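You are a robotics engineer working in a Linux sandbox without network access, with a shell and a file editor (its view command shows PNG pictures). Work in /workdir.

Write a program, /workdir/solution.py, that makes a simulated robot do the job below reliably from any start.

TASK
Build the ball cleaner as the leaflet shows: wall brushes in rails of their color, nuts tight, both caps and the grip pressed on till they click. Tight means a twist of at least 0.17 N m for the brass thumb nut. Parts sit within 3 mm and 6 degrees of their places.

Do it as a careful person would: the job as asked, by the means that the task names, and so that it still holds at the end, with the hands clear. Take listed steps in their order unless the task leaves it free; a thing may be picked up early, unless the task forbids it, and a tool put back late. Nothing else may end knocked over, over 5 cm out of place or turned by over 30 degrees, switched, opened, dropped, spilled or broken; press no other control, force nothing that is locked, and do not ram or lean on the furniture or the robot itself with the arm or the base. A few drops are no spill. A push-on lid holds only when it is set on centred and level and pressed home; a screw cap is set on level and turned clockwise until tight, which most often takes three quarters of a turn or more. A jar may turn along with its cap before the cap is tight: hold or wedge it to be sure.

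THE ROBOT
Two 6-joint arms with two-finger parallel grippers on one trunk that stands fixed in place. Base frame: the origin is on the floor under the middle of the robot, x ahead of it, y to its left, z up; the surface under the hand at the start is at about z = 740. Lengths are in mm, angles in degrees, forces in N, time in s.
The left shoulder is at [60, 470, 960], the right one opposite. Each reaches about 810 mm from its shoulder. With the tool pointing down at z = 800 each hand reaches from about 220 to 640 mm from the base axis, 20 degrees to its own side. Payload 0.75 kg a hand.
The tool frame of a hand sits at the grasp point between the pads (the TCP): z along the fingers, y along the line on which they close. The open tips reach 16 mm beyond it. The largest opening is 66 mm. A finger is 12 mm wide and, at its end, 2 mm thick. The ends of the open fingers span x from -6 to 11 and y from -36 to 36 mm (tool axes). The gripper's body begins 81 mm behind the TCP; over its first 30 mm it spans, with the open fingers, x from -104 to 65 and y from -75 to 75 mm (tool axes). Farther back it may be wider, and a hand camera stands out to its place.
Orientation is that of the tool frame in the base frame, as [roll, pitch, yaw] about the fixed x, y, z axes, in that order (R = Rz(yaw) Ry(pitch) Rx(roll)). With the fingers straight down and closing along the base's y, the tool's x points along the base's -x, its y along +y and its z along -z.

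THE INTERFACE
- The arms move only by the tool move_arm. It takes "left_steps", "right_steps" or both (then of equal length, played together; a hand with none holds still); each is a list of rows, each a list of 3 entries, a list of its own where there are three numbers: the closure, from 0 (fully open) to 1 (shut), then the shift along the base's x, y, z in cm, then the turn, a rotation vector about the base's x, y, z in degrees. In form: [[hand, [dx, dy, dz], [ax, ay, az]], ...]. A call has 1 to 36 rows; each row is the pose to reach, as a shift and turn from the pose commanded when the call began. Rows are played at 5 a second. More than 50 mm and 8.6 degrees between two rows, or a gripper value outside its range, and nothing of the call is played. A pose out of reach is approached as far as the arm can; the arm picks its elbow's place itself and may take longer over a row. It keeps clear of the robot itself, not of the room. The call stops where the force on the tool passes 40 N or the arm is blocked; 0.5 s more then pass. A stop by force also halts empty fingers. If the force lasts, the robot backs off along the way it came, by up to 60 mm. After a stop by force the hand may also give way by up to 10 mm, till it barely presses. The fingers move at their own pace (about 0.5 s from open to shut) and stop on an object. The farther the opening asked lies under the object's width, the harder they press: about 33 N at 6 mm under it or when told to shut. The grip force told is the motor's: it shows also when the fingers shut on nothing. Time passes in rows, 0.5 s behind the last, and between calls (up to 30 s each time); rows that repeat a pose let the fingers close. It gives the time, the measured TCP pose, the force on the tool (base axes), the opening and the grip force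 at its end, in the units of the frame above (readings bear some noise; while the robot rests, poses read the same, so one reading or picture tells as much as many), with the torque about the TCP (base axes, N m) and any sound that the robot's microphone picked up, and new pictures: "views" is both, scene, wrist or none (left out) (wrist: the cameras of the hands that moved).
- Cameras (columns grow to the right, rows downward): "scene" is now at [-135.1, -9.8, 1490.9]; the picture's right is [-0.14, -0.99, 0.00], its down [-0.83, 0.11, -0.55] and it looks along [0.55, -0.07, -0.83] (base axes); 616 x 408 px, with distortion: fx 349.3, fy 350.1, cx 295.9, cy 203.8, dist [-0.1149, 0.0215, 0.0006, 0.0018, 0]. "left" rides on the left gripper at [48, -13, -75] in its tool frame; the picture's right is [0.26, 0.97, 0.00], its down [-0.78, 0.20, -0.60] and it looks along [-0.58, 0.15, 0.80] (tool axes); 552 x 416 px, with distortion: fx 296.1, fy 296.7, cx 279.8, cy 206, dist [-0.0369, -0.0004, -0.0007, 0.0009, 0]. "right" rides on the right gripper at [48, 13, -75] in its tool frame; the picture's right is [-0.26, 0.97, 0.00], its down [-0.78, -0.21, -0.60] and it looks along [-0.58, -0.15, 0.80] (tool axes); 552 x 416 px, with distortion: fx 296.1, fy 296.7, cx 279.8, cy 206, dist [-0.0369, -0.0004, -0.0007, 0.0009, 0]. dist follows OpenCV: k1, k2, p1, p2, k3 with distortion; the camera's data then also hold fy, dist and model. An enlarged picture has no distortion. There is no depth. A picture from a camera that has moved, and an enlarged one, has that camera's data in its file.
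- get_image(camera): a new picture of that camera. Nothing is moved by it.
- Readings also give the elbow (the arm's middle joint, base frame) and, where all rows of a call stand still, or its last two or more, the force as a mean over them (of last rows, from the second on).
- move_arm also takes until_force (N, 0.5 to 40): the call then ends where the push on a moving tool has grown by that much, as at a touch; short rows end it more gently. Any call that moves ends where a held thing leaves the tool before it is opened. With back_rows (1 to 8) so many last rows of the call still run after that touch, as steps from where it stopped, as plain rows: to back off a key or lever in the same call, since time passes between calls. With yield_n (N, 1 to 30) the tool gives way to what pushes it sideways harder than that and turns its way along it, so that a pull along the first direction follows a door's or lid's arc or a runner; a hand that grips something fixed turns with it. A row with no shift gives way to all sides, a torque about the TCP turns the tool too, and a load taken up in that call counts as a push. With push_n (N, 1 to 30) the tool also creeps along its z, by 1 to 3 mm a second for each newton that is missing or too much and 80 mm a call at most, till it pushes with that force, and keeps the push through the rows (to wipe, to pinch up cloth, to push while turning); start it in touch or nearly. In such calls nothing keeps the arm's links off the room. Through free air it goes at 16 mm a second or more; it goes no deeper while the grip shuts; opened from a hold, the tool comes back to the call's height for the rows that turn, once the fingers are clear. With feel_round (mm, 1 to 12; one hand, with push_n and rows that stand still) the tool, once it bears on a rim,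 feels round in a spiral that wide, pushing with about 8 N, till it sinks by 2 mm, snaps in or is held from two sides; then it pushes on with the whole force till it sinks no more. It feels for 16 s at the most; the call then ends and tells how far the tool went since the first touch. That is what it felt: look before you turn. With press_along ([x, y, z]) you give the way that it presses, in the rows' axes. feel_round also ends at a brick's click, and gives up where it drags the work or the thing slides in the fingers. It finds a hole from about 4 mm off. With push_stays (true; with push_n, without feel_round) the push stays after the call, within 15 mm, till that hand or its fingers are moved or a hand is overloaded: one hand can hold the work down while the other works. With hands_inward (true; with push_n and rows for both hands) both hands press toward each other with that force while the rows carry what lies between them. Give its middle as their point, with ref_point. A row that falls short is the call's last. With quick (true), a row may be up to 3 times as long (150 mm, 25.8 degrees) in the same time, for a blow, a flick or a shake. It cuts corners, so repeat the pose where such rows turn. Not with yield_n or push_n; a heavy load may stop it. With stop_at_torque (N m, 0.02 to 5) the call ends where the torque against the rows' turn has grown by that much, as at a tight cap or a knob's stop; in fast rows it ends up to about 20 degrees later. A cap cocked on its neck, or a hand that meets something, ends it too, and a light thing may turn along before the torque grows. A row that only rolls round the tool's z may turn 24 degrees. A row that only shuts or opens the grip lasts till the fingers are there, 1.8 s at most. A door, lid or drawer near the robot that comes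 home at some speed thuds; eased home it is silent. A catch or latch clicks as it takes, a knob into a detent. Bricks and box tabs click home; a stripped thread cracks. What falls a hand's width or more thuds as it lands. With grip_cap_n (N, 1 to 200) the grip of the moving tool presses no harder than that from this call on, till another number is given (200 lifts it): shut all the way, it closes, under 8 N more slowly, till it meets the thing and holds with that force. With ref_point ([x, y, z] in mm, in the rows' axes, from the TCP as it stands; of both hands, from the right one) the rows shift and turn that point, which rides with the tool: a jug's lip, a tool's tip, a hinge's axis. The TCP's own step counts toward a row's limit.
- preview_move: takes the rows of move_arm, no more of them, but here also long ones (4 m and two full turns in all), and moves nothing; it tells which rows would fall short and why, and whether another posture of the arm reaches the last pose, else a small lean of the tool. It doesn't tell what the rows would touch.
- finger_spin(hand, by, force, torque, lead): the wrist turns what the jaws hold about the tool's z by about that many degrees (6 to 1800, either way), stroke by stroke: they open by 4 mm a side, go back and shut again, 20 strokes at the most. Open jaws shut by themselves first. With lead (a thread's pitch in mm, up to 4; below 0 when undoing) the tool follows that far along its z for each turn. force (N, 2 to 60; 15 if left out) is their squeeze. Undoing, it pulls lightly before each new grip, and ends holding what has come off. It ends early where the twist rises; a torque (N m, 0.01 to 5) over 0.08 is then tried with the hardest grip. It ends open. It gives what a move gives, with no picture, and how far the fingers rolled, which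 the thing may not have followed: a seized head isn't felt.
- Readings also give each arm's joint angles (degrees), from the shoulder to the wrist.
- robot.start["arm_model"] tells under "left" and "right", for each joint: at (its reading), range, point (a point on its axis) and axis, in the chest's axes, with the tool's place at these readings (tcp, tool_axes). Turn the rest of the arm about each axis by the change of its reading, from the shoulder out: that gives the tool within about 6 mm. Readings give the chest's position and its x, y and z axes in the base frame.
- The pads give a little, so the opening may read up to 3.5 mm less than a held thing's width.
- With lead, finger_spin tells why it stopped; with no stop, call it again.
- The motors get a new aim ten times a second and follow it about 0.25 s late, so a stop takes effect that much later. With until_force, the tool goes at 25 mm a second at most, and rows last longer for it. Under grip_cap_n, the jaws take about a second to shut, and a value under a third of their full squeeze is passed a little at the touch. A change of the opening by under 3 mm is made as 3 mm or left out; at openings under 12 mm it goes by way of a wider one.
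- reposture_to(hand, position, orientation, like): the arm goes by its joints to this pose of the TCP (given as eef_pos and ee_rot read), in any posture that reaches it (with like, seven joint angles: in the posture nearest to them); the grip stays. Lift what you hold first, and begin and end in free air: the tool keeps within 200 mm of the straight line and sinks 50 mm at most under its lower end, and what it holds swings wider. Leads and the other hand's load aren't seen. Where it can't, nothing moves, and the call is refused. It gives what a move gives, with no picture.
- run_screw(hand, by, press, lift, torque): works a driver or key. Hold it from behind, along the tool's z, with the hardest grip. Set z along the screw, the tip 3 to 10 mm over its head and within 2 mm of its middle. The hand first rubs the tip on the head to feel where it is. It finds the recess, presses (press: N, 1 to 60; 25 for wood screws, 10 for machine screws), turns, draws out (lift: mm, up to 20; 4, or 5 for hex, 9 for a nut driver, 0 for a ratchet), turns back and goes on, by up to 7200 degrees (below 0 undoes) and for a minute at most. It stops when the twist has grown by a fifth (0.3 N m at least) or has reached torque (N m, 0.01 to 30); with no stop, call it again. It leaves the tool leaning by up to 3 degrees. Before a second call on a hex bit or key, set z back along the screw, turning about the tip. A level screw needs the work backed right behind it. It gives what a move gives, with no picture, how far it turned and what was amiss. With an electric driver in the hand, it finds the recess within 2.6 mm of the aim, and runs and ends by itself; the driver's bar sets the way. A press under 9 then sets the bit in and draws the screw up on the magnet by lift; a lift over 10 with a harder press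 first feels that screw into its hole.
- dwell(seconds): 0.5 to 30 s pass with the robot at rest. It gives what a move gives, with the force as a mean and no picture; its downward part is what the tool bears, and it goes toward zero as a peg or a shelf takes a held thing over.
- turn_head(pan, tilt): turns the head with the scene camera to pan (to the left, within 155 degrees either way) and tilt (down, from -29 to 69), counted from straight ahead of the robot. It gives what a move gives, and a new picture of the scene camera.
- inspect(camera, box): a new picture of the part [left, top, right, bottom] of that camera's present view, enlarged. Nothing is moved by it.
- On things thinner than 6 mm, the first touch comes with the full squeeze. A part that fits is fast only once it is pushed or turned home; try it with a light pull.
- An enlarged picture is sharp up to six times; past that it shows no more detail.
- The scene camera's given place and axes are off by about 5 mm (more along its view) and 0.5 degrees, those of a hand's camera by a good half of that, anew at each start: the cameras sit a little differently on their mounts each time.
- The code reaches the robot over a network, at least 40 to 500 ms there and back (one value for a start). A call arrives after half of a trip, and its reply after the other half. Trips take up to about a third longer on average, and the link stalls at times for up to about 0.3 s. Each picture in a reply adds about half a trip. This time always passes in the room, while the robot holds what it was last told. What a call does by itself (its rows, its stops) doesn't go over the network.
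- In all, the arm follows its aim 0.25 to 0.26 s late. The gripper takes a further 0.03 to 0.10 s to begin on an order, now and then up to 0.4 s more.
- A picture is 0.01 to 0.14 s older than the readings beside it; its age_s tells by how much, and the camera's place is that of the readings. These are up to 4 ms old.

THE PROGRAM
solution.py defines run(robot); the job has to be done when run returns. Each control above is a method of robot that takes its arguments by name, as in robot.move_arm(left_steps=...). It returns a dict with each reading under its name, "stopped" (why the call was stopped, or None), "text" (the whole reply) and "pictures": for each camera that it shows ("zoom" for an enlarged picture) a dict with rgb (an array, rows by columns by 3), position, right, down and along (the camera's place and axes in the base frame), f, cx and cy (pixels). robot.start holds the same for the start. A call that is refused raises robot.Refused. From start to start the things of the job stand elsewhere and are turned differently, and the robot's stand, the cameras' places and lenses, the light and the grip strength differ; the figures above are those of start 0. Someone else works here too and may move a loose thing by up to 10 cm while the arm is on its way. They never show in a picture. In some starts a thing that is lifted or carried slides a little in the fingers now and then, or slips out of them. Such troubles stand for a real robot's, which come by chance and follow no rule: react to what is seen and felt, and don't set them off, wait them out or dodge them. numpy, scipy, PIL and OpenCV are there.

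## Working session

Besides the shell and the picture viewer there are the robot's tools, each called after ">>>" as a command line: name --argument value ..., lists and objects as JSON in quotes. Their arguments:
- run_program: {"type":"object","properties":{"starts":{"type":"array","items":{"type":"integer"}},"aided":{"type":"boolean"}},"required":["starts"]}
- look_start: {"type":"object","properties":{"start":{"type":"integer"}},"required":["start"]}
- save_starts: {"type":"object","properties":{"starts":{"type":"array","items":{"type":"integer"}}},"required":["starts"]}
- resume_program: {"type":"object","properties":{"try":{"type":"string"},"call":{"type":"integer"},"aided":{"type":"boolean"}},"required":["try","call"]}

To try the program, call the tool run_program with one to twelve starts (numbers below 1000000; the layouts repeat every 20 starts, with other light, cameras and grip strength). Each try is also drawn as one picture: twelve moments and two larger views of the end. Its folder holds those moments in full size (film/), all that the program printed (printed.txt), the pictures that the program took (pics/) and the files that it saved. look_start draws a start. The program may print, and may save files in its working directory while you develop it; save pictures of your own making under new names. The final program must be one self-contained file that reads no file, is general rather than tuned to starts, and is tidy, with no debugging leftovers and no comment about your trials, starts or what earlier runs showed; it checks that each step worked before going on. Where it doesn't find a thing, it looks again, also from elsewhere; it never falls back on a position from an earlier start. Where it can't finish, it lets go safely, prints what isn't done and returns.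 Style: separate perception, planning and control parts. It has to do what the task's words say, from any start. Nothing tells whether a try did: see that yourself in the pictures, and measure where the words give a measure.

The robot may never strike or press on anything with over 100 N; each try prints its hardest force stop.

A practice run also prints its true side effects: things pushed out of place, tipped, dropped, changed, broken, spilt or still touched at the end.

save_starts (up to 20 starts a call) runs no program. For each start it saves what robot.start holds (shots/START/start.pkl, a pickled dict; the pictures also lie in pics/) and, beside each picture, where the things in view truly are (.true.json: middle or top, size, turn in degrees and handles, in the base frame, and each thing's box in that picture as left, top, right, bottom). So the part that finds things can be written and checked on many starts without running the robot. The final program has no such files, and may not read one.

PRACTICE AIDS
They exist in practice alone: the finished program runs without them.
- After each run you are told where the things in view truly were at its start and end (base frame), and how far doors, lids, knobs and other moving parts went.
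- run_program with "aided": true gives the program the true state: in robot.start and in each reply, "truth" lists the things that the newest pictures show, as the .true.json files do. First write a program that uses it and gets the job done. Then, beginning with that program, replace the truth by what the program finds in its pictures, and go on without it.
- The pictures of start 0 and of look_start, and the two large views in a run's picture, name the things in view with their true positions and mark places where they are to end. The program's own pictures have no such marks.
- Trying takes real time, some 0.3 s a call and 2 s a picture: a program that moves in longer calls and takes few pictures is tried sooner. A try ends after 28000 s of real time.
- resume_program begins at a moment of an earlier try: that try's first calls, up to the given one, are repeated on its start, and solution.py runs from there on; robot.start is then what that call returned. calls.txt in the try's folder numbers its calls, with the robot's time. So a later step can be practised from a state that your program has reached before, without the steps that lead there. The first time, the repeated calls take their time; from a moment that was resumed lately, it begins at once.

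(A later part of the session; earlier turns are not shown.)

```bash
cd /workdir; cat src/g_skills.py src/h_job.py
```

```text
# =============================================================================
# Control: moves that are guided by pictures
# =============================================================================

# Sideways offsets at which a part is tried on its seat, one after another.
PROBES = np.array([(0, 0)] * 3 + [polar(0.5 + 0.07 * i, 137.5 * i) for i in range(9)])
PRESS_FORCES = (10, 15, 19, 23, 28, 33)
ROLL, STROKES, NUT_SQUEEZE, NUT_TORQUE = 160, 16, 14, 0.22
NEAREST_AIM = 222.0
CLEARANCE = 22.0


class Skills:
    """Carrying, taking, setting in, pressing and screwing, on top of the arms and the scene."""

    def __init__(self, body, scene):
        self.body, self.scene = body, scene

    def held(self, arm):
        return next((thing for thing in self.scene.things if thing.parent is arm.tool), None)

    def holder(self, part):
        return next((arm for arm in self.body.arms if part.parent is arm.tool), None)

    def outline(self, arm):
        """Points of the fingertips and of what they hold, in the tool's frame."""
        tips = np.array([(3, side * (arm.width / 2 + 3), 17) for side in (-1, 1)])
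        part = self.held(arm)
        return tips if part is None else np.vstack([tips, apply(inverse(arm.tool.pose), part.corners)])

    def bulk(self, arm):
        return np.vstack([self.outline(arm)] + [lump.vertices for lump in PALM])

    def raised(self, arm, goal, lowest):
        """A pose over `goal` with all of the hand and its load above a height, drawn in to stay in reach."""
        goal = lifted(goal, max(0, lowest - apply(goal, self.bulk(arm))[:, 2].min()))
        while arm.stretch(goal) > arm.REACH:
            inward = (arm.shoulder - apply(goal, (0, 0, -200))) * (1, 1, 0)
            goal = pose(3 * inward / np.linalg.norm(inward)) @ goal
        return goal

    def route(self, arm, goal):
        """Postures that take the hand up, over all that stands on its way, and down to a pose."""
        end = arm.posture(goal)
        if end is None:
            raise Mishap(f"the {arm.side} arm cannot reach {goal[:3, 3].round()}")
        swept = np.vstack([apply(arm.tool_at(joints), self.bulk(arm)) for joints in np.linspace(arm.joints, end, 20)])
        lowest = self.scene.table.pose[2, 3] + CLEARANCE
        for thing in self.scene.things:
            corners = thing.corners
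            near = np.all((swept > corners.min(0) - 45)[:, :2] & (swept < corners.max(0) + 45)[:, :2], axis=1)
            if thing.parent is not arm.tool and np.any(near & (swept[:, 2] < corners[:, 2].max() + 60)):
                lowest = max(lowest, corners[:, 2].max() + CLEARANCE)
        rise = arm.line(self.raised(arm, arm.tool.pose, lowest), partly=True)
        sink = arm.line(self.raised(arm, goal, lowest), end, partly=True)[::-1]
        middle = [arm.posture(self.raised(arm, arm.tool_at(joints), lowest), joints)
                  for joints in np.linspace(rise[-1], sink[0], 16)[1:-1]]
        return rise + [joints for joints in middle if joints is not None] + sink

    def parking(self, arms):
        """Ways to the side of the table for those of some arms that are not there."""
        goals = {arm: hand_pose((340, arm.sign * 540, 960)) for arm in arms}
        return {arm: self.route(arm, goal) for arm, goal in goals.items()
                if np.linalg.norm((arm.tool.pose - goal)[:3, 3]) > 60}

    def move(self, ways, speed=32, free=True):
        """Follows ways, and checks that nothing stopped the arms and that they still hold their loads."""
        stopped = self.body.follow(ways, speed, free) if ways else None
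        for arm in ways:
            part = self.held(arm)
            if part is not None and (arm.width < part.grasp.width - 6 or "left the tool" in str(stopped)):
                part.lose()
                raise Mishap(f"the {part.name} slipped out of the fingers")
        if stopped:
            raise Mishap(f"a move was stopped: {stopped}")

    def park(self):
        """Lets go of what the hands only pinch, and takes them out of the way."""
        for arm in self.body.arms:
            if self.held(arm) is None and arm.opening < arm.width - 1:
                self.body.grip(arm, arm.width + 10)
        self.move(self.parking(self.body.arms))

    def travel(self, arm, goal):
        """Takes a hand to a pose, with the other one out of its way."""
        ways = self.parking([other for other in self.body.arms if other is not arm])
        if arm.sign * goal[1, 3] < 120:
            self.move(ways)
            ways = {}
        self.move({arm: self.route(arm, goal), **ways})

    def settle(self, arm, goal, within=1.0, tries=3):
        """Goes straight to a pose and trims until the fingertips and their load are there within some mm."""
        points = self.outline(arm)
        for _ in range(tries):
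            miss = apply(goal, points) - apply(arm.tool.pose, points)
            if np.linalg.norm(miss * (1, 1, 0.4), axis=1).max() < within:
                return
            self.move({arm: arm.line(goal)}, 12)
            if (arm.tool.pose - goal)[2, 3] > 3 and arm.force[2] > 9:
                arm.lose_aim()
                raise Mishap("something is in the way")

    def rise(self, arm, height):
        self.move({arm: arm.line(self.raised(arm, lifted(arm.tool.pose, height), 0), partly=True)}, 12)

    def look(self, arm, *things):
        """Measures things with what they stand on; the head helps with large loads and where the hand fails."""
        base, target, load = things[0].root, things[-1], self.held(arm)
        order = list(dict.fromkeys([base, *self.scene.turning_with(things[0]), *things]))
        shot = self.scene.hand_shot(arm)
        views = [{thing: self.scene.measure(shot, thing) for thing in order}]
        if False in (views[0][base], views[0][target]) or target is load and load.size > 200:
            shot = self.scene.zoom(np.vstack([thing.corners for thing in order]))
            views.append({thing: self.scene.measure(shot, thing) for thing in order})
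        if base is self.scene.tub and not views[0][base] and views[-1][base] is False:
            raise Mishap("the tub is not where it was")
        if not any(view[target] for view in views) and any(view[target] is False for view in views):
            if target is load:
                load.loosen(load.doubt)
            else:
                target.miss()
            raise Mishap(f"the {target.name} is not where it was")

    def peer(self, arm, goal):
        """A picture from an empty hand at a pose."""
        arm.opening = OPEN
        self.travel(arm, goal)
        shot = self.scene.hand_shot(arm)
        for base in self.scene.things:
            if base.name in BASES:
                self.scene.measure(shot, base)
        return shot

    def approach(self, arm, thing, grasp):
        """Brings the fingers just over a thing, looking at it on the way."""
        arm.opening = grasp.opening
        above = np.clip(thing.top - (thing.pose @ grasp.frame)[2, 3], -6, 14) + 12
        self.travel(arm, lifted(thing.pose @ grasp.tool, above + 25))
        self.look(arm, thing)
        self.settle(arm, lifted(thing.pose @ grasp.tool, above), 1.5)
        self.look(arm, thing)
        thing.grasp = grasp

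    def check_hold(self, arm, thing):
        if abs(arm.width + 1.3 - thing.grasp.width) > 4:
            thing.miss()
            raise Mishap(f"the fingers missed the {thing.name}")

    def pinch(self, arm, thing):
        """Shuts the fingers on a thing that they have approached."""
        self.settle(arm, thing.pose @ thing.grasp.tool, 1.2)
        self.body.grip(arm, 0)
        thing.root.loosen(standing(1.5, 0.5))
        self.check_hold(arm, thing)

    def take(self, arm, part):
        """Takes a part and lifts it straight up, off what holds it."""
        self.pinch(arm, part)
        part.ride_on(arm.tool)
        grasp = part.grasp
        part.doubt = carried(grasp.frame, spread(3, 0.3, 3, 1, 6, 2))
        part.loosen(carried(grasp.frame, spread(0.7, 3, 0.7, 3, 1.5, 3 if grasp.flat else 1)))
        off = pose_twist(inverse(grasp.frame) @ grasp.tool @ part.local @ grasp.frame)
        fixed = [1, 3, 5] if grasp.flat else [1, 3]
        part.constrain(adjoint(inverse(grasp.frame))[fixed], -off[fixed], [0.25, 0.7, 1.0][:len(fixed)])
        arm.unsure += 0.15 ** 2
        self.rise(arm, 28)
        self.look(arm, part)

    def lower(self, arm, part, place, aside=(0, 0)):
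        """Lowers a held part in short steps, so that it never bears hard on anything; returns its offset."""
        lowest = place.leave - 3
        while True:
            height = max(place.offset_of(part)[2] - 7, lowest)
            self.move({arm: arm.line(place.tool_for(part, height, aside))}, 5, free=False)
            if place.offset_of(part)[2] > height + 2.2 or height == lowest:
                return place.offset_of(part)

    def insert(self, arm, part, place):
        """Brings a held part over its seat and down into it; where it catches, it is lifted and tried anew."""
        self.travel(arm, place.tool_for(part, place.entry + HOVER))
        part.loosen(0.03 * part.doubt)
        self.look(arm, place.base, part)
        height, drift = place.entry, np.zeros(2)
        for count, probe in enumerate(PROBES):
            if count % 3 == 0:
                self.move({arm: arm.line(place.tool_for(part, height + 6))}, 12)
                part.loosen(0.03 * part.doubt if count else 0)
                self.look(arm, place.base, part)
            aside = probe - drift if height > place.entry - 4 else np.zeros(2)
            self.move({arm: arm.line(place.tool_for(part, height + 2.5, aside))}, 12)
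            offset = self.lower(arm, part, place, aside)
            if offset[2] < place.leave + 2.5:
                return
            height = min(offset[2], place.entry + 3)
            drift += (offset[:2] - aside - drift) / (count + 2)
        raise Mishap(f"the {part.name} does not go in")

    def set_down(self, arm, part, place):
        """Lays a held part on the table."""
        self.travel(arm, place.tool_for(part, 25))
        self.look(arm, part)
        self.settle(arm, place.tool_for(part, 7), 1.5)
        self.lower(arm, part, place)
        self.release(arm, part, place)
        part.doubt = carried(pose(rotation=place.seat[:3, :3].T), standing(4, 3))

    def back_off(self, arm, thing):
        """Opens the fingers round a thing, rises clear of it and looks at it."""
        self.body.grip(arm, thing.grasp.width + 8)
        self.rise(arm, min(thing.top - apply(arm.tool.pose, PINCH)[2], 20) + 25)
        self.look(arm, thing)

    def release(self, arm, part, place):
        """Lets go of a part at a place, and measures how it sits."""
        yaw = 2 if part.period else 0.01
        part.put(place.base, place.seat, spread(0.7, 0.7, 2 + place.leave / 4, 1, 1, yaw))
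        part.doubt = spread(2, 2, 4 + place.leave / 2, 3, 3, 2.5 * yaw)
        part.root.loosen(standing(0.7, 0.3))
        self.back_off(arm, part)
        part.doubt = spread(0.5, 0.5, 0.5, 2, 2, 1.5 * yaw)

    def bear_down(self, arm, part, touch):
        """Pushes straight down from a pose, harder and harder, until a part clicks home."""
        clicks = self.body.clicks
        self.move({arm: arm.line(lifted(touch, -2))}, 5, free=False)
        for force in PRESS_FORCES:
            posture = arm.line(lifted(touch, (arm.tool.pose - touch)[2, 3]))[-1]
            if self.body.clicks > clicks or self.body.strain(arm, posture + arm.straining((0, 0, -force))):
                break
        part.fast |= self.body.clicks > clicks
        self.body.strain(arm, arm.joints)
        part.root.loosen(standing(0.7, 0.3))

    def poke(self, arm, part, grasp):
        """Presses on the top of a part with shut fingers."""
        self.approach(arm, part, grasp)
        touch = part.pose @ grasp.tool
        self.settle(arm, lifted(touch, 4), 0.8)
        self.bear_down(arm, part, touch)
        part.loosen(spread(0.5, 0.5, 3, 1, 1, 0.01))
        self.rise(arm, 25)

    def steer(self, arm, grip, grasp, press):
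        """Pinches the grip, presses it down its pin if told to, and points the crank as in the leaflet."""
        self.approach(arm, grip, grasp)
        self.pinch(arm, grip)
        crank, rotor = grip.parent, grip.parent.parent
        if press:
            self.bear_down(arm, grip, arm.tool.pose)
            grip.shift(pose((0, 0, CRANK_TOP - grip.local[2, 3])))
        rotor.shift(upright(yaw=-yaw_of(rotor.local @ crank.local)))
        for _ in range(2):
            self.move({arm: arm.line(grip.pose @ grasp.tool)}, 5, free=False)
        rotor.loosen(spread(0.3, 0.3, 0.3, 1, 1, 2))
        crank.loosen(spread(0.3, 0.3, 0.5, 1.5, 0.5, 1))
        grip.loosen(spread(0.2, 0.2, 1.5, 0.5, 0.5, 0.01))
        self.back_off(arm, grip)

    def stroke(self, arm, nut, place):
        """Rolls the open hand back round a nut, and turns the nut on; tells whether it held against that."""
        arm.opening = nut.grasp.width + 10
        self.body.roll(arm, arm.aim, -ROLL, grip_cap_n=FULL_SQUEEZE)
        self.look(arm, nut)
        yaw = yaw_of(inverse(place.pose) @ arm.tool.pose @ inverse(nut.grasp.tool))
        goal = place.pose @ upright(z=np.clip(place.offset_of(nut)[2], 0, place.leave), yaw=yaw) @ nut.grasp.tool
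        self.settle(arm, goal, 0.8, 2)
        arm.opening = 0
        sinking = arm.leading(arm.line(lifted(goal, -1.5)))[-1]
        stopped = self.body.roll(arm, sinking, ROLL, grip_cap_n=NUT_SQUEEZE, stop_at_torque=NUT_TORQUE)
        self.check_hold(arm, nut)
        nut.loosen(spread(0.1, 0.1, 1, 0.3, 0.3, 0.01))
        nut.root.loosen(standing(0.5, 0.3))
        return bool(stopped)

    def prove(self, arm):
        """Twists a pinched nut slowly; tells whether it takes the torque that makes it tight."""
        return bool(self.body.roll(arm, arm.aim, min(arm.aim[5] + 50, ROLL + 10), 2, stop_at_torque=NUT_TORQUE))

    def screw(self, arm, nut, grasp, place):
        """Turns a nut down its stud in strokes of the wrist; tells whether it got tight."""
        self.approach(arm, nut, grasp)
        tight = any(self.stroke(arm, nut, place) and self.prove(arm) for _ in range(STROKES))
        self.body.strain(arm, arm.joints)
        self.back_off(arm, nut)
        return tight and place.offset_of(nut)[2] < 2.5

    def draw(self, arm, tool):
        """Draws what the fingers pinch to a pose, leading it by as much as it lags, and lets the arm go slack."""
        lag = np.zeros(6)
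        for _ in range(4):
            aims = [joints + lag for joints in arm.paced(arm.line(tool), 12)]
            aims = [aim for aim in aims if arm.chain.links(aim)[0][0, 3] > NEAREST_AIM]
            if not aims or self.body.play({arm: aims}) or np.linalg.norm((arm.tool.pose - tool)[:2, 3]) < 5:
                break
            lag = 0.9 * (arm.aim - arm.joints)
        self.body.strain(arm, arm.joints)

    def drag(self, arm, tub, grasp, goal):
        """Slides the tub over the table."""
        self.approach(arm, tub, grasp)
        self.pinch(arm, tub)
        self.draw(arm, goal @ grasp.tool)
        moved = inverse(tub.parent.pose) @ arm.tool.pose @ inverse(grasp.tool)
        tub.put(tub.parent, upright(*moved[:2, 3], 0, yaw_of(moved)), standing(8, 6))
        self.back_off(arm, tub)


# =============================================================================
# The job: the leaflet's steps, each checked and tried again where needed
# =============================================================================

HEAD_ANGLES = [(0, 46), (14, 54), (-14, 54), (0, 38)]
TRIES = 8
CRANK_SLACK = 2.5


class Job:
    """Builds the ball cleaner; `fitted` lists the parts that are done, each with its step."""

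    def __init__(self, robot):
        belief = Belief()
        self.body = Body(robot, belief)
        self.scene = Scene(self.body, belief)
        self.planner = Planner(self.body.arms, self.scene)
        self.skills = Skills(self.body, self.scene)
        self.fitted = []

    def views(self, last):
        """Yields shots with the area to search in each: round a spot and all over, from the head and the hands."""
        for area in [Area(last, (130, 130))] + TILES:
            yield self.scene.zoom(on_table(area, 30), 25), area
        tub = self.scene.tub.pose[:2, 3]
        spots = [last, tub] + [tub + polar(140, angle) for angle in (0, 90, -90)] \
            + [board.pose[:2, 3] for board in self.scene.named("board")]
        for arm, goal, spot in self.planner.lookouts(spots):
            yield self.skills.peer(arm, goal), Area(spot, (110, 110))

    def find(self, thing, seats):
        """Clears the view, checks where all things are, and searches for one that is missing."""
        last = thing.pose[:2, 3]
        hints = [seat for seat in seats if np.linalg.norm(seat[:2, 3] - last) < 20]
        for angles in HEAD_ANGLES[:2]:
            self.skills.park()
            self.scene.turn_head(*angles)
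            self.scene.survey()
            if thing.parent or any(self.scene.hunt(thing, *view, hints) for view in self.views(last)):
                return
        raise Halt(f"the {thing.name} is nowhere to be seen")

    def persist(self, action, thing, *step):
        """Does something with a thing, for a step of the leaflet or not, and tries it again after a mishap."""
        mishap = None
        for _ in range(TRIES):
            try:
                if mishap or not thing.parent:
                    self.find(thing, self.planner.sitting_poses(thing, *step) if step else [])
                return action(thing, *step)
            except Mishap as trouble:
                print(f"Trouble: {trouble}.")
                mishap = trouble
        raise Halt(mishap)

    def fetch(self, tub):
        """Draws the tub to the workplace: by its wall, and the last bit by its post."""
        goal = self.scene.table.pose @ WORKPLACE
        if np.linalg.norm((tub.pose - goal)[:2, 3]) > 80:
            arm, grasp = self.planner.hold(tub, TUB_BY_WALL)
            self.skills.drag(arm, tub, grasp, goal)
        for _ in range(2):
            if np.linalg.norm((tub.pose - goal)[:2, 3]) > 12:
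                arm, grasp = self.planner.hold(tub, TUB_BY_POST)
                self.skills.drag(arm, tub, grasp, pose(goal[:3, 3], tub.pose[:3, :3]))

    def carry(self, part, step):
        """Takes a part to its seat, or to a stop on the way; a close look at it may end that early."""
        arm = self.skills.holder(part)
        if arm is None:
            arm, grasp = self.planner.pick(part, step)
            self.skills.approach(arm, part, grasp)
            if self.planner.seat_of(part, step) \
                    or part.name in LOOKALIKES and self.scene.realign(self.scene.hand_shot(arm), part):
                return
            self.skills.take(arm, part)
        place = self.planner.place(arm, part, self.planner.seats(part, step))
        if place.base is self.scene.table:
            self.skills.set_down(arm, part, place)
        else:
            clicks = self.body.clicks
            self.skills.insert(arm, part, place)
            part.fast = self.body.clicks > clicks
            self.skills.release(arm, part, place)

    def press_home(self, part):
        """Presses a part on, and any other one that has come off meanwhile, until all have clicked."""
        pressed = list(dict.fromkeys([part] + [other for other, step in self.fitted[::-1] if step.finish == "pressed"]))
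        for target in pressed[:1] + pressed:
            if self.body.clicks < len(pressed) and target.name == "grip":
                arm, grasp = self.planner.hold(target, swivels(target))
                self.skills.steer(arm, target, grasp, press=True)
            elif self.body.clicks < len(pressed):
                arm, grasp = self.planner.hold(target, pokes(target))
                self.skills.poke(arm, target, grasp)
        if self.body.clicks < len(pressed):
            raise Mishap(f"the {part.name} does not click")

    def point_crank(self, grip):
        """Turns the crank by its grip until it points as in the leaflet."""
        for _ in range(3):
            if abs(yaw_of(inverse(self.scene.tub.pose) @ grip.parent.pose)) > CRANK_SLACK:
                arm, grasp = self.planner.hold(grip, swivels(grip))
                self.skills.steer(arm, grip, grasp, press=False)

    def fit(self, part, step):
        """Does what is still to do for a step."""
        for _ in range(5):
            if not part.fast and (self.skills.holder(part) or not self.planner.seat_of(part, step)):
                self.carry(part, step)
        if not part.fast:
            place = self.planner.seat_of(part, step)
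            if place is None:
                raise Mishap(f"the {part.name} does not sit right")
            part.ride_on(place.base)
            if step.finish == "screwed":
                arm, grasp = self.planner.hold(part, SPINS)
                part.fast = self.skills.screw(arm, part, grasp, place)
                if not part.fast:
                    raise Mishap(f"the {part.name} does not get tight")
        if step.finish == "pressed":
            self.press_home(part)
        if part.name == "grip":
            self.point_crank(part)

    def do(self, step):
        spare = [part for part in self.scene.kit
                 if part.name == step.part and all(part is not other for other, _ in self.fitted)]
        part = max(spare, key=lambda part: part.pose[0, 3] if part.parent else 0)
        self.persist(self.fit, part, step)
        self.fitted.append((part, step))

    def prepare(self):
        """Finds the kit, from more sides as long as something is missing, and brings the tub within reach."""
        for arm in self.body.arms:
            self.scene.calibrate(arm, Picture(self.body.robot.start["pictures"][arm.side]))
        self.skills.park()
        for angles in HEAD_ANGLES:
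            self.scene.turn_head(*angles)
            self.scene.survey()
            if not self.scene.missing:
                break
        self.persist(self.fetch, self.scene.tub)

    def check(self):
        """Looks the cleaner over; the crank is pointed anew and its cap pressed anew if they need it."""
        self.skills.park()
        shot = self.scene.review(self.scene.tub)
        gone = [part.name for part, _ in self.fitted[::-1] if self.scene.measure(shot, part) is False]
        for part, step in self.fitted[-2:]:
            self.persist(self.fit, part, step)
        self.skills.park()
        if gone:
            raise Halt(f"not to be seen in its place: {', '.join(gone)}")

    def build(self):
        self.prepare()
        for step in LEAFLET:
            self.do(step)
        self.check()

    def wind_up(self):
        """Sets down what is still held, and takes the hands out of the way."""
        for _ in range(3):
            try:
                for arm in self.body.arms:
                    part = self.skills.held(arm)
                    if part is not None:
                        self.skills.set_down(arm, part, self.planner.place(arm, part, []))
                self.skills.park()
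                return
            except Halt as trouble:
                print(f"Trouble: {trouble}.")


def run(robot):
    job = Job(robot)
    try:
        job.build()
        print("The ball cleaner is built.")
    except Halt as reason:
        job.wind_up()
        print(f"Stopped: {reason}.")
        for step in LEAFLET[len(job.fitted):]:
            print(f"Not done: the {step.part}.")
```

```bash
cd /workdir; cat dev/harness.py dev/common.py dev/y1.py dev/z1.py dev/z2.py dev/ed.py; ls runs | tail -30
```

```text
# ---- development harness ----
import pickle, os, sys, time as _time, json, traceback
np.set_printoptions(precision=2, suppress=True, linewidth=170)
LOG = []
CAP = [1e9]
class TimeUp(Exception): pass
class Recorder:
    def __init__(s, robot):
        s._r = robot; s.start = robot.start; s.Refused = robot.Refused; s.n = 0; s.time = robot.start.get('time'); s.truth = robot.start.get('truth')
    def __getattr__(s, name):
        def f(**kw):
            if s.time > CAP[0]: raise TimeUp()
            r = getattr(s._r, name)(**kw); s.n += 1; s.time = r.get('time', s.time); s.truth = r.get('truth', s.truth)
            LOG.append(dict(n=s.n, name=name, args=kw, reply={k: ({c: {a: b for a, b in p.items() if a != 'rgb'} for c, p in v.items()} if k == 'pictures' else v) for k, v in r.items()}))
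            extra = [l for l in r['text'].splitlines() if not l.startswith(('time', 'left_', 'right_', 'chest', 'head', 'left joints', 'right joints', 'stops so far'))]
            if name not in ('inspect', 'get_image', 'turn_head') and (extra or r['stopped']): say('   >>', name, r['stopped'], '||', ' | '.join(extra)[:700])
            return r
        return f
REC = None
_out = []
def say(*a):
    _out.append(f"[{REC.n} {REC.time}] " + ' '.join(str(x) for x in a))
def overlay(pic, members, T, bl, col, im=None, scale=2):
    if im is None: im = cv2.resize(np.ascontiguousarray(pic.rgb[:, :, ::-1]), None, fx=scale, fy=scale, interpolation=cv2.INTER_CUBIC)
    o = Outline(pic, members, T, bl, limit=1500)
    if len(o):
        for u, v in pic.project(apply(T, o.points)):
            cv2.circle(im, (int(((u + .5) * scale - .5) * 4), int(((v + .5) * scale - .5) * 4)), 4, col, -1, cv2.LINE_AA, 2)
    return im
_match = Scene.match
_ims = {}
FITS = []
def match(self, shot, frame, members, blockers, least, doubt=None):
    t0 = _time.process_time()
    prior = frame.seen_from(shot.camera)[0]
    f = _match(self, shot, frame, members, blockers, least, doubt)
    name = getattr(frame, 'name', 'fingers'); cam = 'scene' if shot.camera is self.head else [a.side for a in self.body.arms if a.camera is shot.camera][0]
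    tw = pose_twist(inverse(prior) @ f.pose)
    say(f"  fit {cam} {name}{'+' if len(members) > 1 else ''} share {f.share:.2f} n {f.count} twist {tw.round(1)} {_time.process_time() - t0:.1f}s", '' if f.share >= least else 'REJECTED')
    key = f"{REC.n:03d}_{cam}"
    im = overlay(shot.picture, members, f.pose, blockers, ((255, 0, 255) if len(members) > 1 else (0, 255, 255)) if f.share >= least else (0, 0, 255), _ims.get(key))
    _ims.clear(); _ims[key] = im
    cv2.imwrite(f"o_{key}.jpg", im, [cv2.IMWRITE_JPEG_QUALITY, 88])
    FITS.append(dict(n=REC.n, cam=cam, name=name, pose=f.pose, cov=f.cov, share=f.share, joints={a.side: a.joints for a in self.body.arms}, aim={a.side: a.aim for a in self.body.arms}, width={a.side: a.width for a in self.body.arms}, world=frame.pose, campose=shot.camera.pose, group=len(members)))
    return f
Scene.match = match
def truth_pose(t):
    yaw = t['yaw'] + 90; c = np.array(t['centre'], float); n = t['name']
    name = {'ball cleaner tub': 'tub', 'round floor brush': 'floor brush', 'paddle rotor': 'rotor', 'teal bushing': 'bushing', 'ball cleaner lid': 'lid', 'crank arm': 'crank', 'brass thumb nut': 'nut', 'green port cap': 'port cap', 'black shaft cap': 'shaft cap', 'red crank grip': 'grip'}.get(n, n)
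    if 'grip' in n: name = 'grip'
    if name not in KINDS: return None, None
    m = KINDS[name].model; mid = (m.low + m.high) / 2
    if name == 'rotor': mid = np.array([-10.2, 0, 44])
    T = upright(0, 0, 0, yaw); T[:3, 3] = c - apply(T, mid)
    return name, T
def dev_run(robot, main):
    global REC
    REC = Recorder(robot)
    try: main(REC)
    except TimeUp: say('TIME UP')
    except BaseException as e:
        say('EXC', traceback.format_exc()[-1500:]); print(traceback.format_exc()[-600:])
    finally:
        pickle.dump(dict(log=LOG, fits=FITS, start={k: v for k, v in robot.start.items() if k != 'pictures'}), open('log.pkl', 'wb'))
        open('say.txt', 'w').write('\n'.join(_out) + '\n')
_follow = Body.follow
def follow(self, ways, speed, free=True):
    r = _follow(self, ways, speed, free)
    for a, w in ways.items():
        say(f"move {a.side[0]} by {(a.tool_at(w[-1]) - a.tool_at(w[0]))[:3,3].round(1)} off {(a.tool.pose - a.tool_at(w[-1]))[:3,3].round(1)} Fz {a.force[2]} w {a.width}" + ('' if free else ' C'))
    return r
Body.follow = follow
_grip = Body.grip
def grip(self, a, opening):
    _grip(self, a, opening); say('grip', a.side, a.opening, '->', a.width, a.squeeze, a.force)
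Body.grip = grip
_strain = Body.strain
def strain(self, a, aim):
    r = _strain(self, a, aim); say('  strain', a.tool.pose[:3, 3].round(1), 'F', a.force, 'T', a.torque, 'w', a.width, 'clicks', self.clicks); return r
Body.strain = strain
_roll = Body.roll
def roll(self, a, aim, angle, pace=22, **k):
    r = _roll(self, a, aim, angle, pace, **k); say('  ROLL to', round(angle, 1), 'STOP' if r else '', 'J7', a.joints[5].round(1), 'aim', a.aim[5].round(1), 'pos', a.tool.pose[:3, 3].round(1), 'F', a.force, 'T', a.torque, 'w', a.width, a.squeeze); return r
Body.roll = roll
def truths():
    out = []
    for t in REC.truth or []:
        n, T = truth_pose(t)
        if n: out.append((n, T, t))
    return out
def say_truth(scene, *names):
    T = truths(); tub = [p for n, p, _ in T if n == 'tub']
    for n, p, t in T:
        if n in names:
            q = inverse(tub[0]) @ p if tub and n != 'tub' else p
            if n == 'tub' or not tub or np.linalg.norm(q[:2, 3]) < 130: say('   TRUTH', n, q[:3, 3].round(1), round(yaw_of(q), 1), {k: v for k, v in t.items() if k not in ('name', 'centre', 'yaw', 'box', 'camera', 'size')})
_lower = Skills.lower
def lower(self, arm, part, place, aside=(0, 0)):
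    say('  before lower', pose_twist(inverse(place.pose) @ part.pose).round(1), 'aside', np.round(aside, 1))
    h = _lower(self, arm, part, place, aside)
    say('  LOWERED', part.name, h.round(1), pose_twist(inverse(place.pose) @ part.pose)[3:].round(1), 'F', arm.force)
    return h
Skills.lower = lower
_approach = Skills.approach
def approach(self, arm, part, grasp):
    t = part.pose @ grasp.tool
    say('===== APPROACH', part.name, arm.side, grasp.frame[:3, 3].round(), 'yaw', round(yaw_of(grasp.frame)), 'lean', round(180 - tilt_of(grasp.tool)), 'tilt', round(180 - tilt_of(t)), 'w', grasp.width, 'at', part.pose[:3, 3].round())
    _approach(self, arm, part, grasp)
Skills.approach = approach
_take = Skills.take
def take(self, arm, part):
    _take(self, arm, part); say('  in hand', pose_twist(part.grasp.tool @ part.local).round(1))
Skills.take = take
_release = Skills.release
def release(self, arm, part, place):
    try: _release(self, arm, part, place)
    finally:
        say('  RELEASED', part.name, pose_twist(inverse(place.pose) @ part.pose).round(1)); say_truth(self.scene, part.name, 'rotor' if place.base is not part.root else '')
Skills.release = release
_steer = Skills.steer
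def steer(self, arm, grip, grasp, press):
    crank = grip.parent
    try: _steer(self, arm, grip, grasp, press)
    finally:
        say('  STEERED', press, 'clicks', self.body.clicks, 'crank', pose_twist(inverse(self.scene.tub.pose) @ crank.pose).round(1), 'grip', pose_twist(grip.local).round(1)); say_truth(self.scene, 'rotor', 'crank', 'grip')
Skills.steer = steer
_screw = Skills.screw
def screw(self, arm, nut, grasp, place):
    r = _screw(self, arm, nut, grasp, place); say('  SCREWED', r, place.offset_of(nut).round(1)); say_truth(self.scene, 'nut', 'tub'); return r
Skills.screw = screw
_drag = Skills.drag
def drag(self, arm, tub, grasp, goal):
    _drag(self, arm, tub, grasp, goal); say('  DRAGGED', tub.pose[:3, 3].round(1), round(yaw_of(tub.pose), 1)); say_truth(self.scene, 'tub')
Skills.drag = drag
_survey = Scene.survey
def survey(self):
    t0 = _time.process_time(); _survey(self)
    say('SURVEY', f'{_time.process_time() - t0:.0f}s', 'missing', [t.name for t in self.missing], '; '.join(f"{t.name} {t.pose[:3, 3].round()} {yaw_of(t.pose):.0f}" for t in self.things if not t.rides_on(self.tub)))
Scene.survey = survey
_accept = Scene.accept
def accept(self, thing, sightings):
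    top = sorted(sightings, key=lambda s: -s.score)[:4]
    say('  SIGHT', thing.name, ' | '.join(f"{s.score:.2f} {s.ground[:3, 3].round()} y{yaw_of(s.ground):.0f} t{tilt_of(s.stance.rest):.0f}" for s in top))
    return _accept(self, thing, sightings)
Scene.accept = accept
_realign = Scene.realign
def realign(self, shot, thing):
    r = _realign(self, shot, thing); say('  REALIGN', r); return r
Scene.realign = realign
_mishap = Halt.__init__
def mishap(self, *a):
    _mishap(self, *a); say('MISHAP' if isinstance(self, Mishap) else 'HALT', *a)
Halt.__init__ = mishap
def layout(robot):
    d = [np.abs(np.array(pickle.load(open(f'/workdir/shots/{i}/start.pkl', 'rb'))['left_eef_pos']) - robot.start['left_eef_pos']).sum() for i in range(20)]
    return int(np.argmin(d))
def steps(*names):
    return [next(s for s in LEAFLET if s.part == n) for n in names]
def finish(job):
    job.skills.park(); tub = job.scene.tub; job.scene.measure(job.scene.zoom(np.vstack([tub.corners, tub.corners + 50 * UP])), tub); say_truth(job.scene, *KIT)
final_run = run
def run(robot): dev_run(robot, main)
DROPS = {}
_insert0 = Skills.insert
def insert0(self, arm, part, place):
    if DROPS.get(part.name):
        share = DROPS[part.name].pop(0)
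        self.move(self.parking([o for o in self.body.arms if o is not arm]))
        aims = arm.leading(arm.paced(self.route(arm, place.tool_for(part, place.entry + HOVER)), 32)); n = max(1, int(share * len(aims)))
        rows = arm.rows(aims[:n + 2])
        for r in rows[n - 1:]: r[0] = float(max(0, 1 - (part.grasp.width + 8) / 66))
        self.body.call('move_arm', **{f'{arm.side}_steps': rows}); arm.lose_aim(); self.body.grip(arm, 0)
        say('DEV DROP', part.name, 'from', part.pose[:3, 3].round()); part.lose()
        raise Mishap(f'the {part.name} was let go')
    _insert0(self, arm, part, place)
Skills.insert = insert0
_hunt = Scene.hunt
def hunt(self, thing, shot, area, hints):
    t0 = _time.process_time(); r = _hunt(self, thing, shot, area, hints)
    say('  HUNT', thing.name, np.round(area.middle), r, thing.pose[:3, 3].round(1), 'tilt', round(tilt_of(thing.pose)), f'{_time.process_time() - t0:.0f}s')
    for n, p, t in truths():
        if n == thing.name and np.linalg.norm(p[:2, 3] - area.middle) < 220: say('    TRUE', {k: v for k, v in t.items() if k not in ('box', 'camera')})
    return r
Scene.hunt = hunt
_set_down = Skills.set_down
def set_down(self, arm, part, place):
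    say('  SET DOWN', part.name, place.pose[:3, 3].round(), 'tilt', round(tilt_of(place.pose))); _set_down(self, arm, part, place)
Skills.set_down = set_down
K = [0]; N = [0]
_prove = Skills.prove
def prove(self, arm):
    r = _prove(self, arm); N[0] += r
    if r and (K[0], N[0]) in ((0, 1), (1, 1), (0, 2), (2, 2)):
        say('  TORQUE TEST')
        cap = {(0, 1): 14, (1, 1): 200, (0, 2): 200, (2, 2): 22}[K[0], N[0]]
        for i in range(12):
            rep = self.body.call('move_arm', **{f'{arm.side}_steps': arm.rows([arm.aim + np.eye(6)[5] * (0.3 if i < 8 else 2)] * 3)}, grip_cap_n=cap); arm.aim = arm.aim + np.eye(6)[5] * (0.3 if i < 8 else 2)
            say('   more', 'T', arm.torque, 'J7', arm.joints[5].round(2), 'aim', arm.aim[5].round(2), 'sq', arm.squeeze, rep.get('heard'))
        self.scene.hand_shot(arm); say_truth(self.scene, 'nut', 'tub')
    return r
Skills.prove = prove
def main(robot):
    k = K[0] = layout(robot); job = Job(robot); say('layout', k); CAP[0] = 580
    job.prepare()
    A = ['seal ring', 'lid', 'nut', 'nut', 'port cap', 'nut']; B = ['floor brush', 'rotor', 'seal ring', 'lid', 'bushing', 'crank', 'grip', 'shaft cap']
    todo = A if k < 4 else B if k < 8 else {8: ['red wall brush', 'blue wall brush'] * 2 + ['rotor'], 9: ['seal ring', 'lid', 'nut', 'nut', 'nut'],
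        10: ['floor brush', 'seal ring', 'lid', 'port cap', 'bushing'], 11: ['floor brush', 'rotor', 'crank', 'grip', 'shaft cap']}[k]
    DROPS.update({8: {'red wall brush': [0.3], 'blue wall brush': [0.45], 'rotor': [0.4]}, 9: {'nut': [0.25, 0.4, 0.5]},
        10: {'floor brush': [0.4], 'seal ring': [0.3], 'lid': [0.35], 'port cap': [0.3], 'bushing': [0.4]}, 11: {'rotor': [0.3], 'crank': [0.3], 'grip': [0.35], 'shaft cap': [0.3]}}.get(k, {}))
    if k == 9: Skills.screw = lambda *a: True
    for step in steps(*todo):
        try: job.do(step)
        except Halt as h:
            say('GIVEN UP', h); job.wind_up()
    if 4 <= k < 8: job.check()
    finish(job)
TRIES = 5
def resumed(robot, k=0):
    s0 = pickle.load(open(f'/workdir/shots/{k}/start.pkl', 'rb')); now = robot.start
    robot.start = {**s0, **{a: b for a, b in now.items() if a != 'pictures'}}
    return Job(robot)
def nut_truth(job, arm):
    job.scene.hand_shot(arm); T = truths()
    tub = [p for n, p, t in T if n == 'tub'][0]; nut = min([(p, t) for n, p, t in T if n == 'nut'], key=lambda e: np.linalg.norm((e[0] - arm.reading)[:3, 3]))
    return f"nut yaw {nut[1]['yaw']} z {nut[1]['centre'][2]} tub {tub[:2, 3].round()} {yaw_of(tub):.0f}"
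def main(robot):
    job = resumed(robot); body = job.body; arm = body.right; e = np.eye(6)[5]
    def tell(tag): print(tag, f"aim {arm.aim[5]:.0f} J {arm.joints[5]:.1f} T {arm.torque[2]:.2f} xy {arm.reading[:2, 3].round(1)} w {arm.width} sq {arm.squeeze}", nut_truth(job, arm))
    def stroke(cap, limit, pace=22):
        arm.opening = 0; r = body.roll(arm, arm.aim, 165, pace, grip_cap_n=cap, stop_at_torque=limit); tell(f'cap {cap} limit {limit} pace {pace} {str(r)[-90:]}')
    def undo(a):
        body.grip(arm, 35); body.play({arm: np.linspace(arm.aim, np.r_[home[:5], 100], 8)}); body.grip(arm, 0); body.roll(arm, arm.aim, 100 - a); tell('undone'); body.grip(arm, 35); body.roll(arm, arm.aim, 0)
    home = arm.aim.copy()
    stroke(200, 0.15)
    for cap, limit, pace in ((22, 0.15, 22), (22, 0.1, 22), (200, 0.1, 22), (22, 0.12, 12), (200, 0.12, 12)):
        undo(100); stroke(cap, limit, pace)
        body.play({arm: [arm.aim]}, grip_cap_n=200)
def edit(p, *pairs):
    s=open(p).read()
    for a,b in pairs:
        assert s.count(a)==1,(p,a,s.count(a))
        s=s.replace(a,b)
    open(p,'w').write(s)
def between(p,a,b=None):
    s=open(p).read(); i=s.index(a); return s[i:s.index(b,i)] if b else s[i:]
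014_start3
014_start4
014_start5
015_start0
015_start1
015_start10
015_start11
015_start2
015_start3
015_start4
015_start5
015_start6
015_start7
015_start8
015_start9
016_start0
017_start0
017_start1
017_start10
017_start11
017_start2
017_start3
017_start4
017_start5
017_start6
017_start7
017_start8
017_start9
018_start0
019_start0
```

```bash
cd /workdir; cat dev/mock.py; ls runs/017_start0 | head -30; grep -v "^ *fit\|^ *match" runs/017_start4/say.txt | wc; head -c 3000 runs/017_start4/say.txt
```

```text
"""A kinematic stand-in to shake out plain errors: python3 dev/mock.py [script]"""
exec(open('dev/off.py').read())
START=pickle.load(open('shots/0/start.pkl','rb'))
tiny=np.eye(6)*1e-2
class Mock:
    class Refused(Exception): pass
    def __init__(s):
        s.start=START; s.state={k:v for k,v in START.items() if k!='pictures'}; s.state['time']=0.; s.job=None; s.strokes=0; s.snap=False
        s.cmd={}; s.joints={}
    def base(s,**k): return {**s.state,'stopped':None,'text':'',**k}
    def move_arm(s,left_steps=None,right_steps=None,**k):
        job=s.job; stopped=None; heard=None
        for arm,rows in ((job.body.left,left_steps),(job.body.right,right_steps)):
            if not rows: continue
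            assert len(rows)<=36
            sd=arm.side; T0=s.cmd.get(sd,arm.reading); J=s.joints.get(sd,arm.joints); prev=T0
            for c,d,r in rows:
                T=pose(T0[:3,3]+10*np.array(d),turn(r)@T0[:3,:3]); tw=pose_twist(inverse(prev)@T)
                if np.linalg.norm(tw[:3])>50 or (np.linalg.norm(tw[3:])>8.6 and not (np.linalg.norm(tw[3:5])<1 and abs(tw[5])<=24)): raise s.Refused(f'step {tw}')
                prev=T; J=arm.chain.solve(T,J)
            s.cmd[sd]=T; s.joints[sd]=J
            s.state[sd+'_eef_pos']=T[:3,3].tolist(); s.state[sd+'_ee_rot']=Rotation.from_matrix(T[:3,:3]).as_euler('xyz',True).tolist()
            s.state[sd+'_joint angles']=np.insert(J,2,0).tolist(); w=(1-c)*66
            near=[t for t in job.scene.things if t.grasp and t.grasp.width and (t.parent is arm.tool or np.linalg.norm(((t.pose@t.grasp.tool)-T)[:3,3])<25)]
            s.state[sd+'_grip_width']=max([w]+[t.grasp.width-1.3 for t in near]); s.state['time']+=0.2*len(rows)+0.9
        if 'stop_at_torque' in k:
            s.strokes+=1
            if s.strokes>=7: stopped='torque'
            if s.strokes==8: s.strokes=0
        if s.snap: heard='snap'; s.snap=False
        return s.base(stopped=stopped,heard=heard)
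    def turn_head(s,**k): return s.base(pictures={'scene':START['pictures']['scene']})
    def inspect(s,**k): return dict(pictures={'zoom':START['pictures']['scene']},text='',stopped=None)
    def get_image(s,camera): return dict(pictures={camera:START['pictures'][camera]},text='',stopped=None)
Arm.BAND=Arm.BAND*0+0.011; Arm.SAG=Arm.SAG*0; Arm.STIFFNESS=Arm.STIFFNESS*10; Arm.READ_STIFFNESS=Arm.READ_STIFFNESS*100
Scene.measure=lambda *a,**k: True
Scene.calibrate=lambda *a: True
Scene.realign=lambda *a: 0
def survey(sc):
    for n,T in LAY+RAY+[('tub',upright(530,10,740,3))]:
        t=next((t for t in sc.kit if t.name==n and not t.parent and not t.grasp),None)
        if t and not hasattr(sc,'once'): t.put(sc.table,inverse(sc.table.pose)@T,tiny); t.doubt=tiny
    sc.once=1
Scene.survey=survey
def hunt(sc,thing,*a):
    thing.put(sc.table,upright(380,200 if thing.pose[1,3]>0 else -250,0,30)@rests(thing.name)[-1],tiny); return True
Scene.hunt=hunt
_bd=Skills.bear_down
def bd(self,*a): M.snap=True; _bd(self,*a)
Skills.bear_down=bd
M=Mock(); _init=Job.__init__
def init(self,robot): _init(self,robot); M.job=self
Job.__init__=init
os.makedirs('/tmp/mock',exist_ok=True)
if sys.argv[1:]:
    for f in ['dev/harness.py','dev/common.py',sys.argv[1]]: exec(compile(open(f).read(),f,'exec'))
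    layout=lambda robot:int(sys.argv[2]); os.chdir('/tmp/mock')
t0=time.time(); run(M); print('robot time',round(M.state['time']),'cpu',round(time.time()-t0))
calls.txt
film
film.png
log.pkl
o_000_left.jpg
o_000_right.jpg
o_002_scene.jpg
o_003_scene.jpg
o_004_scene.jpg
o_005_scene.jpg
o_007_left.jpg
o_009_left.jpg
o_021_left.jpg
o_024_right.jpg
o_028_right.jpg
o_037_right.jpg
o_039_left.jpg
o_041_left.jpg
o_045_left.jpg
o_046_scene.jpg
o_048_left.jpg
o_049_scene.jpg
o_051_left.jpg
o_052_scene.jpg
o_060_left.jpg
o_062_right.jpg
o_064_right.jpg
o_068_right.jpg
o_069_scene.jpg
o_071_right.jpg
    557    9729   46701
[0 0.0] layout 4
[0 0.0]   fit left fingers+ share 0.90 n 130 twist [ 0.6 -1.9  0.2  0.1  0.2  0.4] 0.1s 
[0 0.0]   fit right fingers+ share 0.94 n 130 twist [ 3.7  2.7 -3.6  0.1  0.3 -0.3] 0.1s 
[1 4.0] move l by [-40.3 375.2   1.2] off [ 0.   0.9 -0.1] Fz 0.3 w 66.1
[1 4.0] move r by [ -19.8 -333.9  -68.4] off [ 0.3 -0.7  1.3] Fz 0.2 w 66.1
[2 5.4]   SIGHT board 1.24 [562. 290. 740.] y-1 t0 | 1.20 [ 571. -276.  740.] y-179 t0 | 1.14 [562. 290. 740.] y179 t0 | 1.02 [ 571. -276.  740.] y1 t0
[2 5.4]   fit scene board share 0.69 n 307 twist [ 3.9  1.6 -5.  -0.4 -0.   0.2] 0.1s 
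[2 5.4]   SIGHT board 1.20 [ 570. -274.  740.] y-180 t0 | 1.02 [ 570. -274.  740.] y0 t0 | 0.97 [ 590. -254.  740.] y90 t0 | -0.24 [ 590. -108.  740.] y89 t0
[2 5.4]   fit scene board share 0.61 n 307 twist [-1.2  0.4 -1.4 -0.1 -0.  -0. ] 0.1s 
[2 5.4]   SIGHT tub 1.36 [488.   6. 740.] y-3 t0 | 1.17 [488.   6. 740.] y176 t0 | 1.03 [488.   5. 740.] y86 t0 | 0.87 [488.   6. 740.] y-93 t0
[2 5.4]   fit scene tub share 0.68 n 700 twist [-1.  -0.1  1.6 -0.   0.1  0. ] 0.1s 
[3 5.4]   fit scene tub share 0.73 n 700 twist [-2.1 -1.   1.  -0.   0.   0.1] 0.2s 
[4 5.4]   fit scene board share 0.57 n 307 twist [-0.6 -1.2 -1.6 -0.1 -0.2 -0.1] 0.1s 
[5 5.4]   fit scene board share 0.71 n 307 twist [ 0.5  0.8 -0.7 -0.1  0.1 -0.3] 0.1s 
[5 5.4]   SIGHT lid 1.17 [ 605. -333.  751.] y0 t0 | 0.88 [ 605. -332.  751.] y110 t0 | 0.80 [ 606. -333.  750.] y-63 t0 | 0.76 [ 606. -333.  750.] y40 t0
[5 5.4]   fit scene lid share 0.74 n 543 twist [ 0.  -0.   2.4 -0.  -0.1  0. ] 0.1s 
[5 5.4]   SIGHT seal ring 1.20 [603. 360. 745.] y-0 t0 | 1.15 [604. 360. 744.] y-110 t0 | 1.13 [604. 360. 744.] y109 t0 | 1.08 [604. 361. 744.] y-140 t0
[5 5.4]   fit scene seal ring share 0.72 n 583 twist [-0.  -0.1 -3.6  0.2  0.2 -0. ] 0.1s 
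[5 5.4]   SIGHT floor brush 1.09 [600. 358. 749.] y-0 t0
[5 5.4]   fit scene floor brush share 0.71 n 177 twist [-0.5 -0.3  0.9  0.   0.1  0. ] 0.1s 
[5 5.4]   SIGHT rotor 1.22 [472. 298. 748.] y59 t0 | 1.20 [472. 298. 748.] y179 t0 | 1.19 [472. 298. 748.] y-61 t0 | -0.45 [472. 297. 748.] y-90 t0
[5 5.4]   fit scene rotor share 0.78 n 304 twist [ 0.5 -0.4 -0.7  0.1 -0.1 -0.1] 0.1s 
[5 5.4]   SIGHT red wall brush 1.28 [458. 182. 748.] y0 t0 | 1.10 [599. 181. 748.] y2 t0 | 0.88 [615. 167. 748.] y-76 t0 | 0.83 [607. 176. 748.] y-45 t0
[5 5.4]   fit scene red wall brush share 0.84 n 116 twist [-0.6 -0.4  0.7  0.1  0.  -0.1] 0.0s 
[5 5.4]   SIGHT blue wall brush 1.20 [528. 182. 748.] y1 t0 | 1.19 [528. 182. 748.] y1 t0 | 1.15 [668. 180. 748.] y2 t0 | 0.82 [666. 183. 749.] y-27 t0
[5 5.4]   fit scene blue wall brush share 0.74 n 116 twist [-0.6 -0.4  0.8  0.1  0.  -0.4] 0.1s 
[5 5.4]   SIGHT red wall brush 1.09 [598. 181. 748.] y1 t0 | 1.09 [599. 181. 748.] y2 t0 | 1.04 [603. 182. 748.] y17 t0 | 0.87 [615. 167. 748.] y-76 t0
[5 5.4]   fit scene red wall brush share 0.72 n 117 twist [ 1.1  0.1 -1.2  0.1  0.  -0.2] 0.1s 
[5 5.4]   SIGHT blue wall brush 1.15 [669. 180. 748.] y2 t0 | 0.82 [
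```

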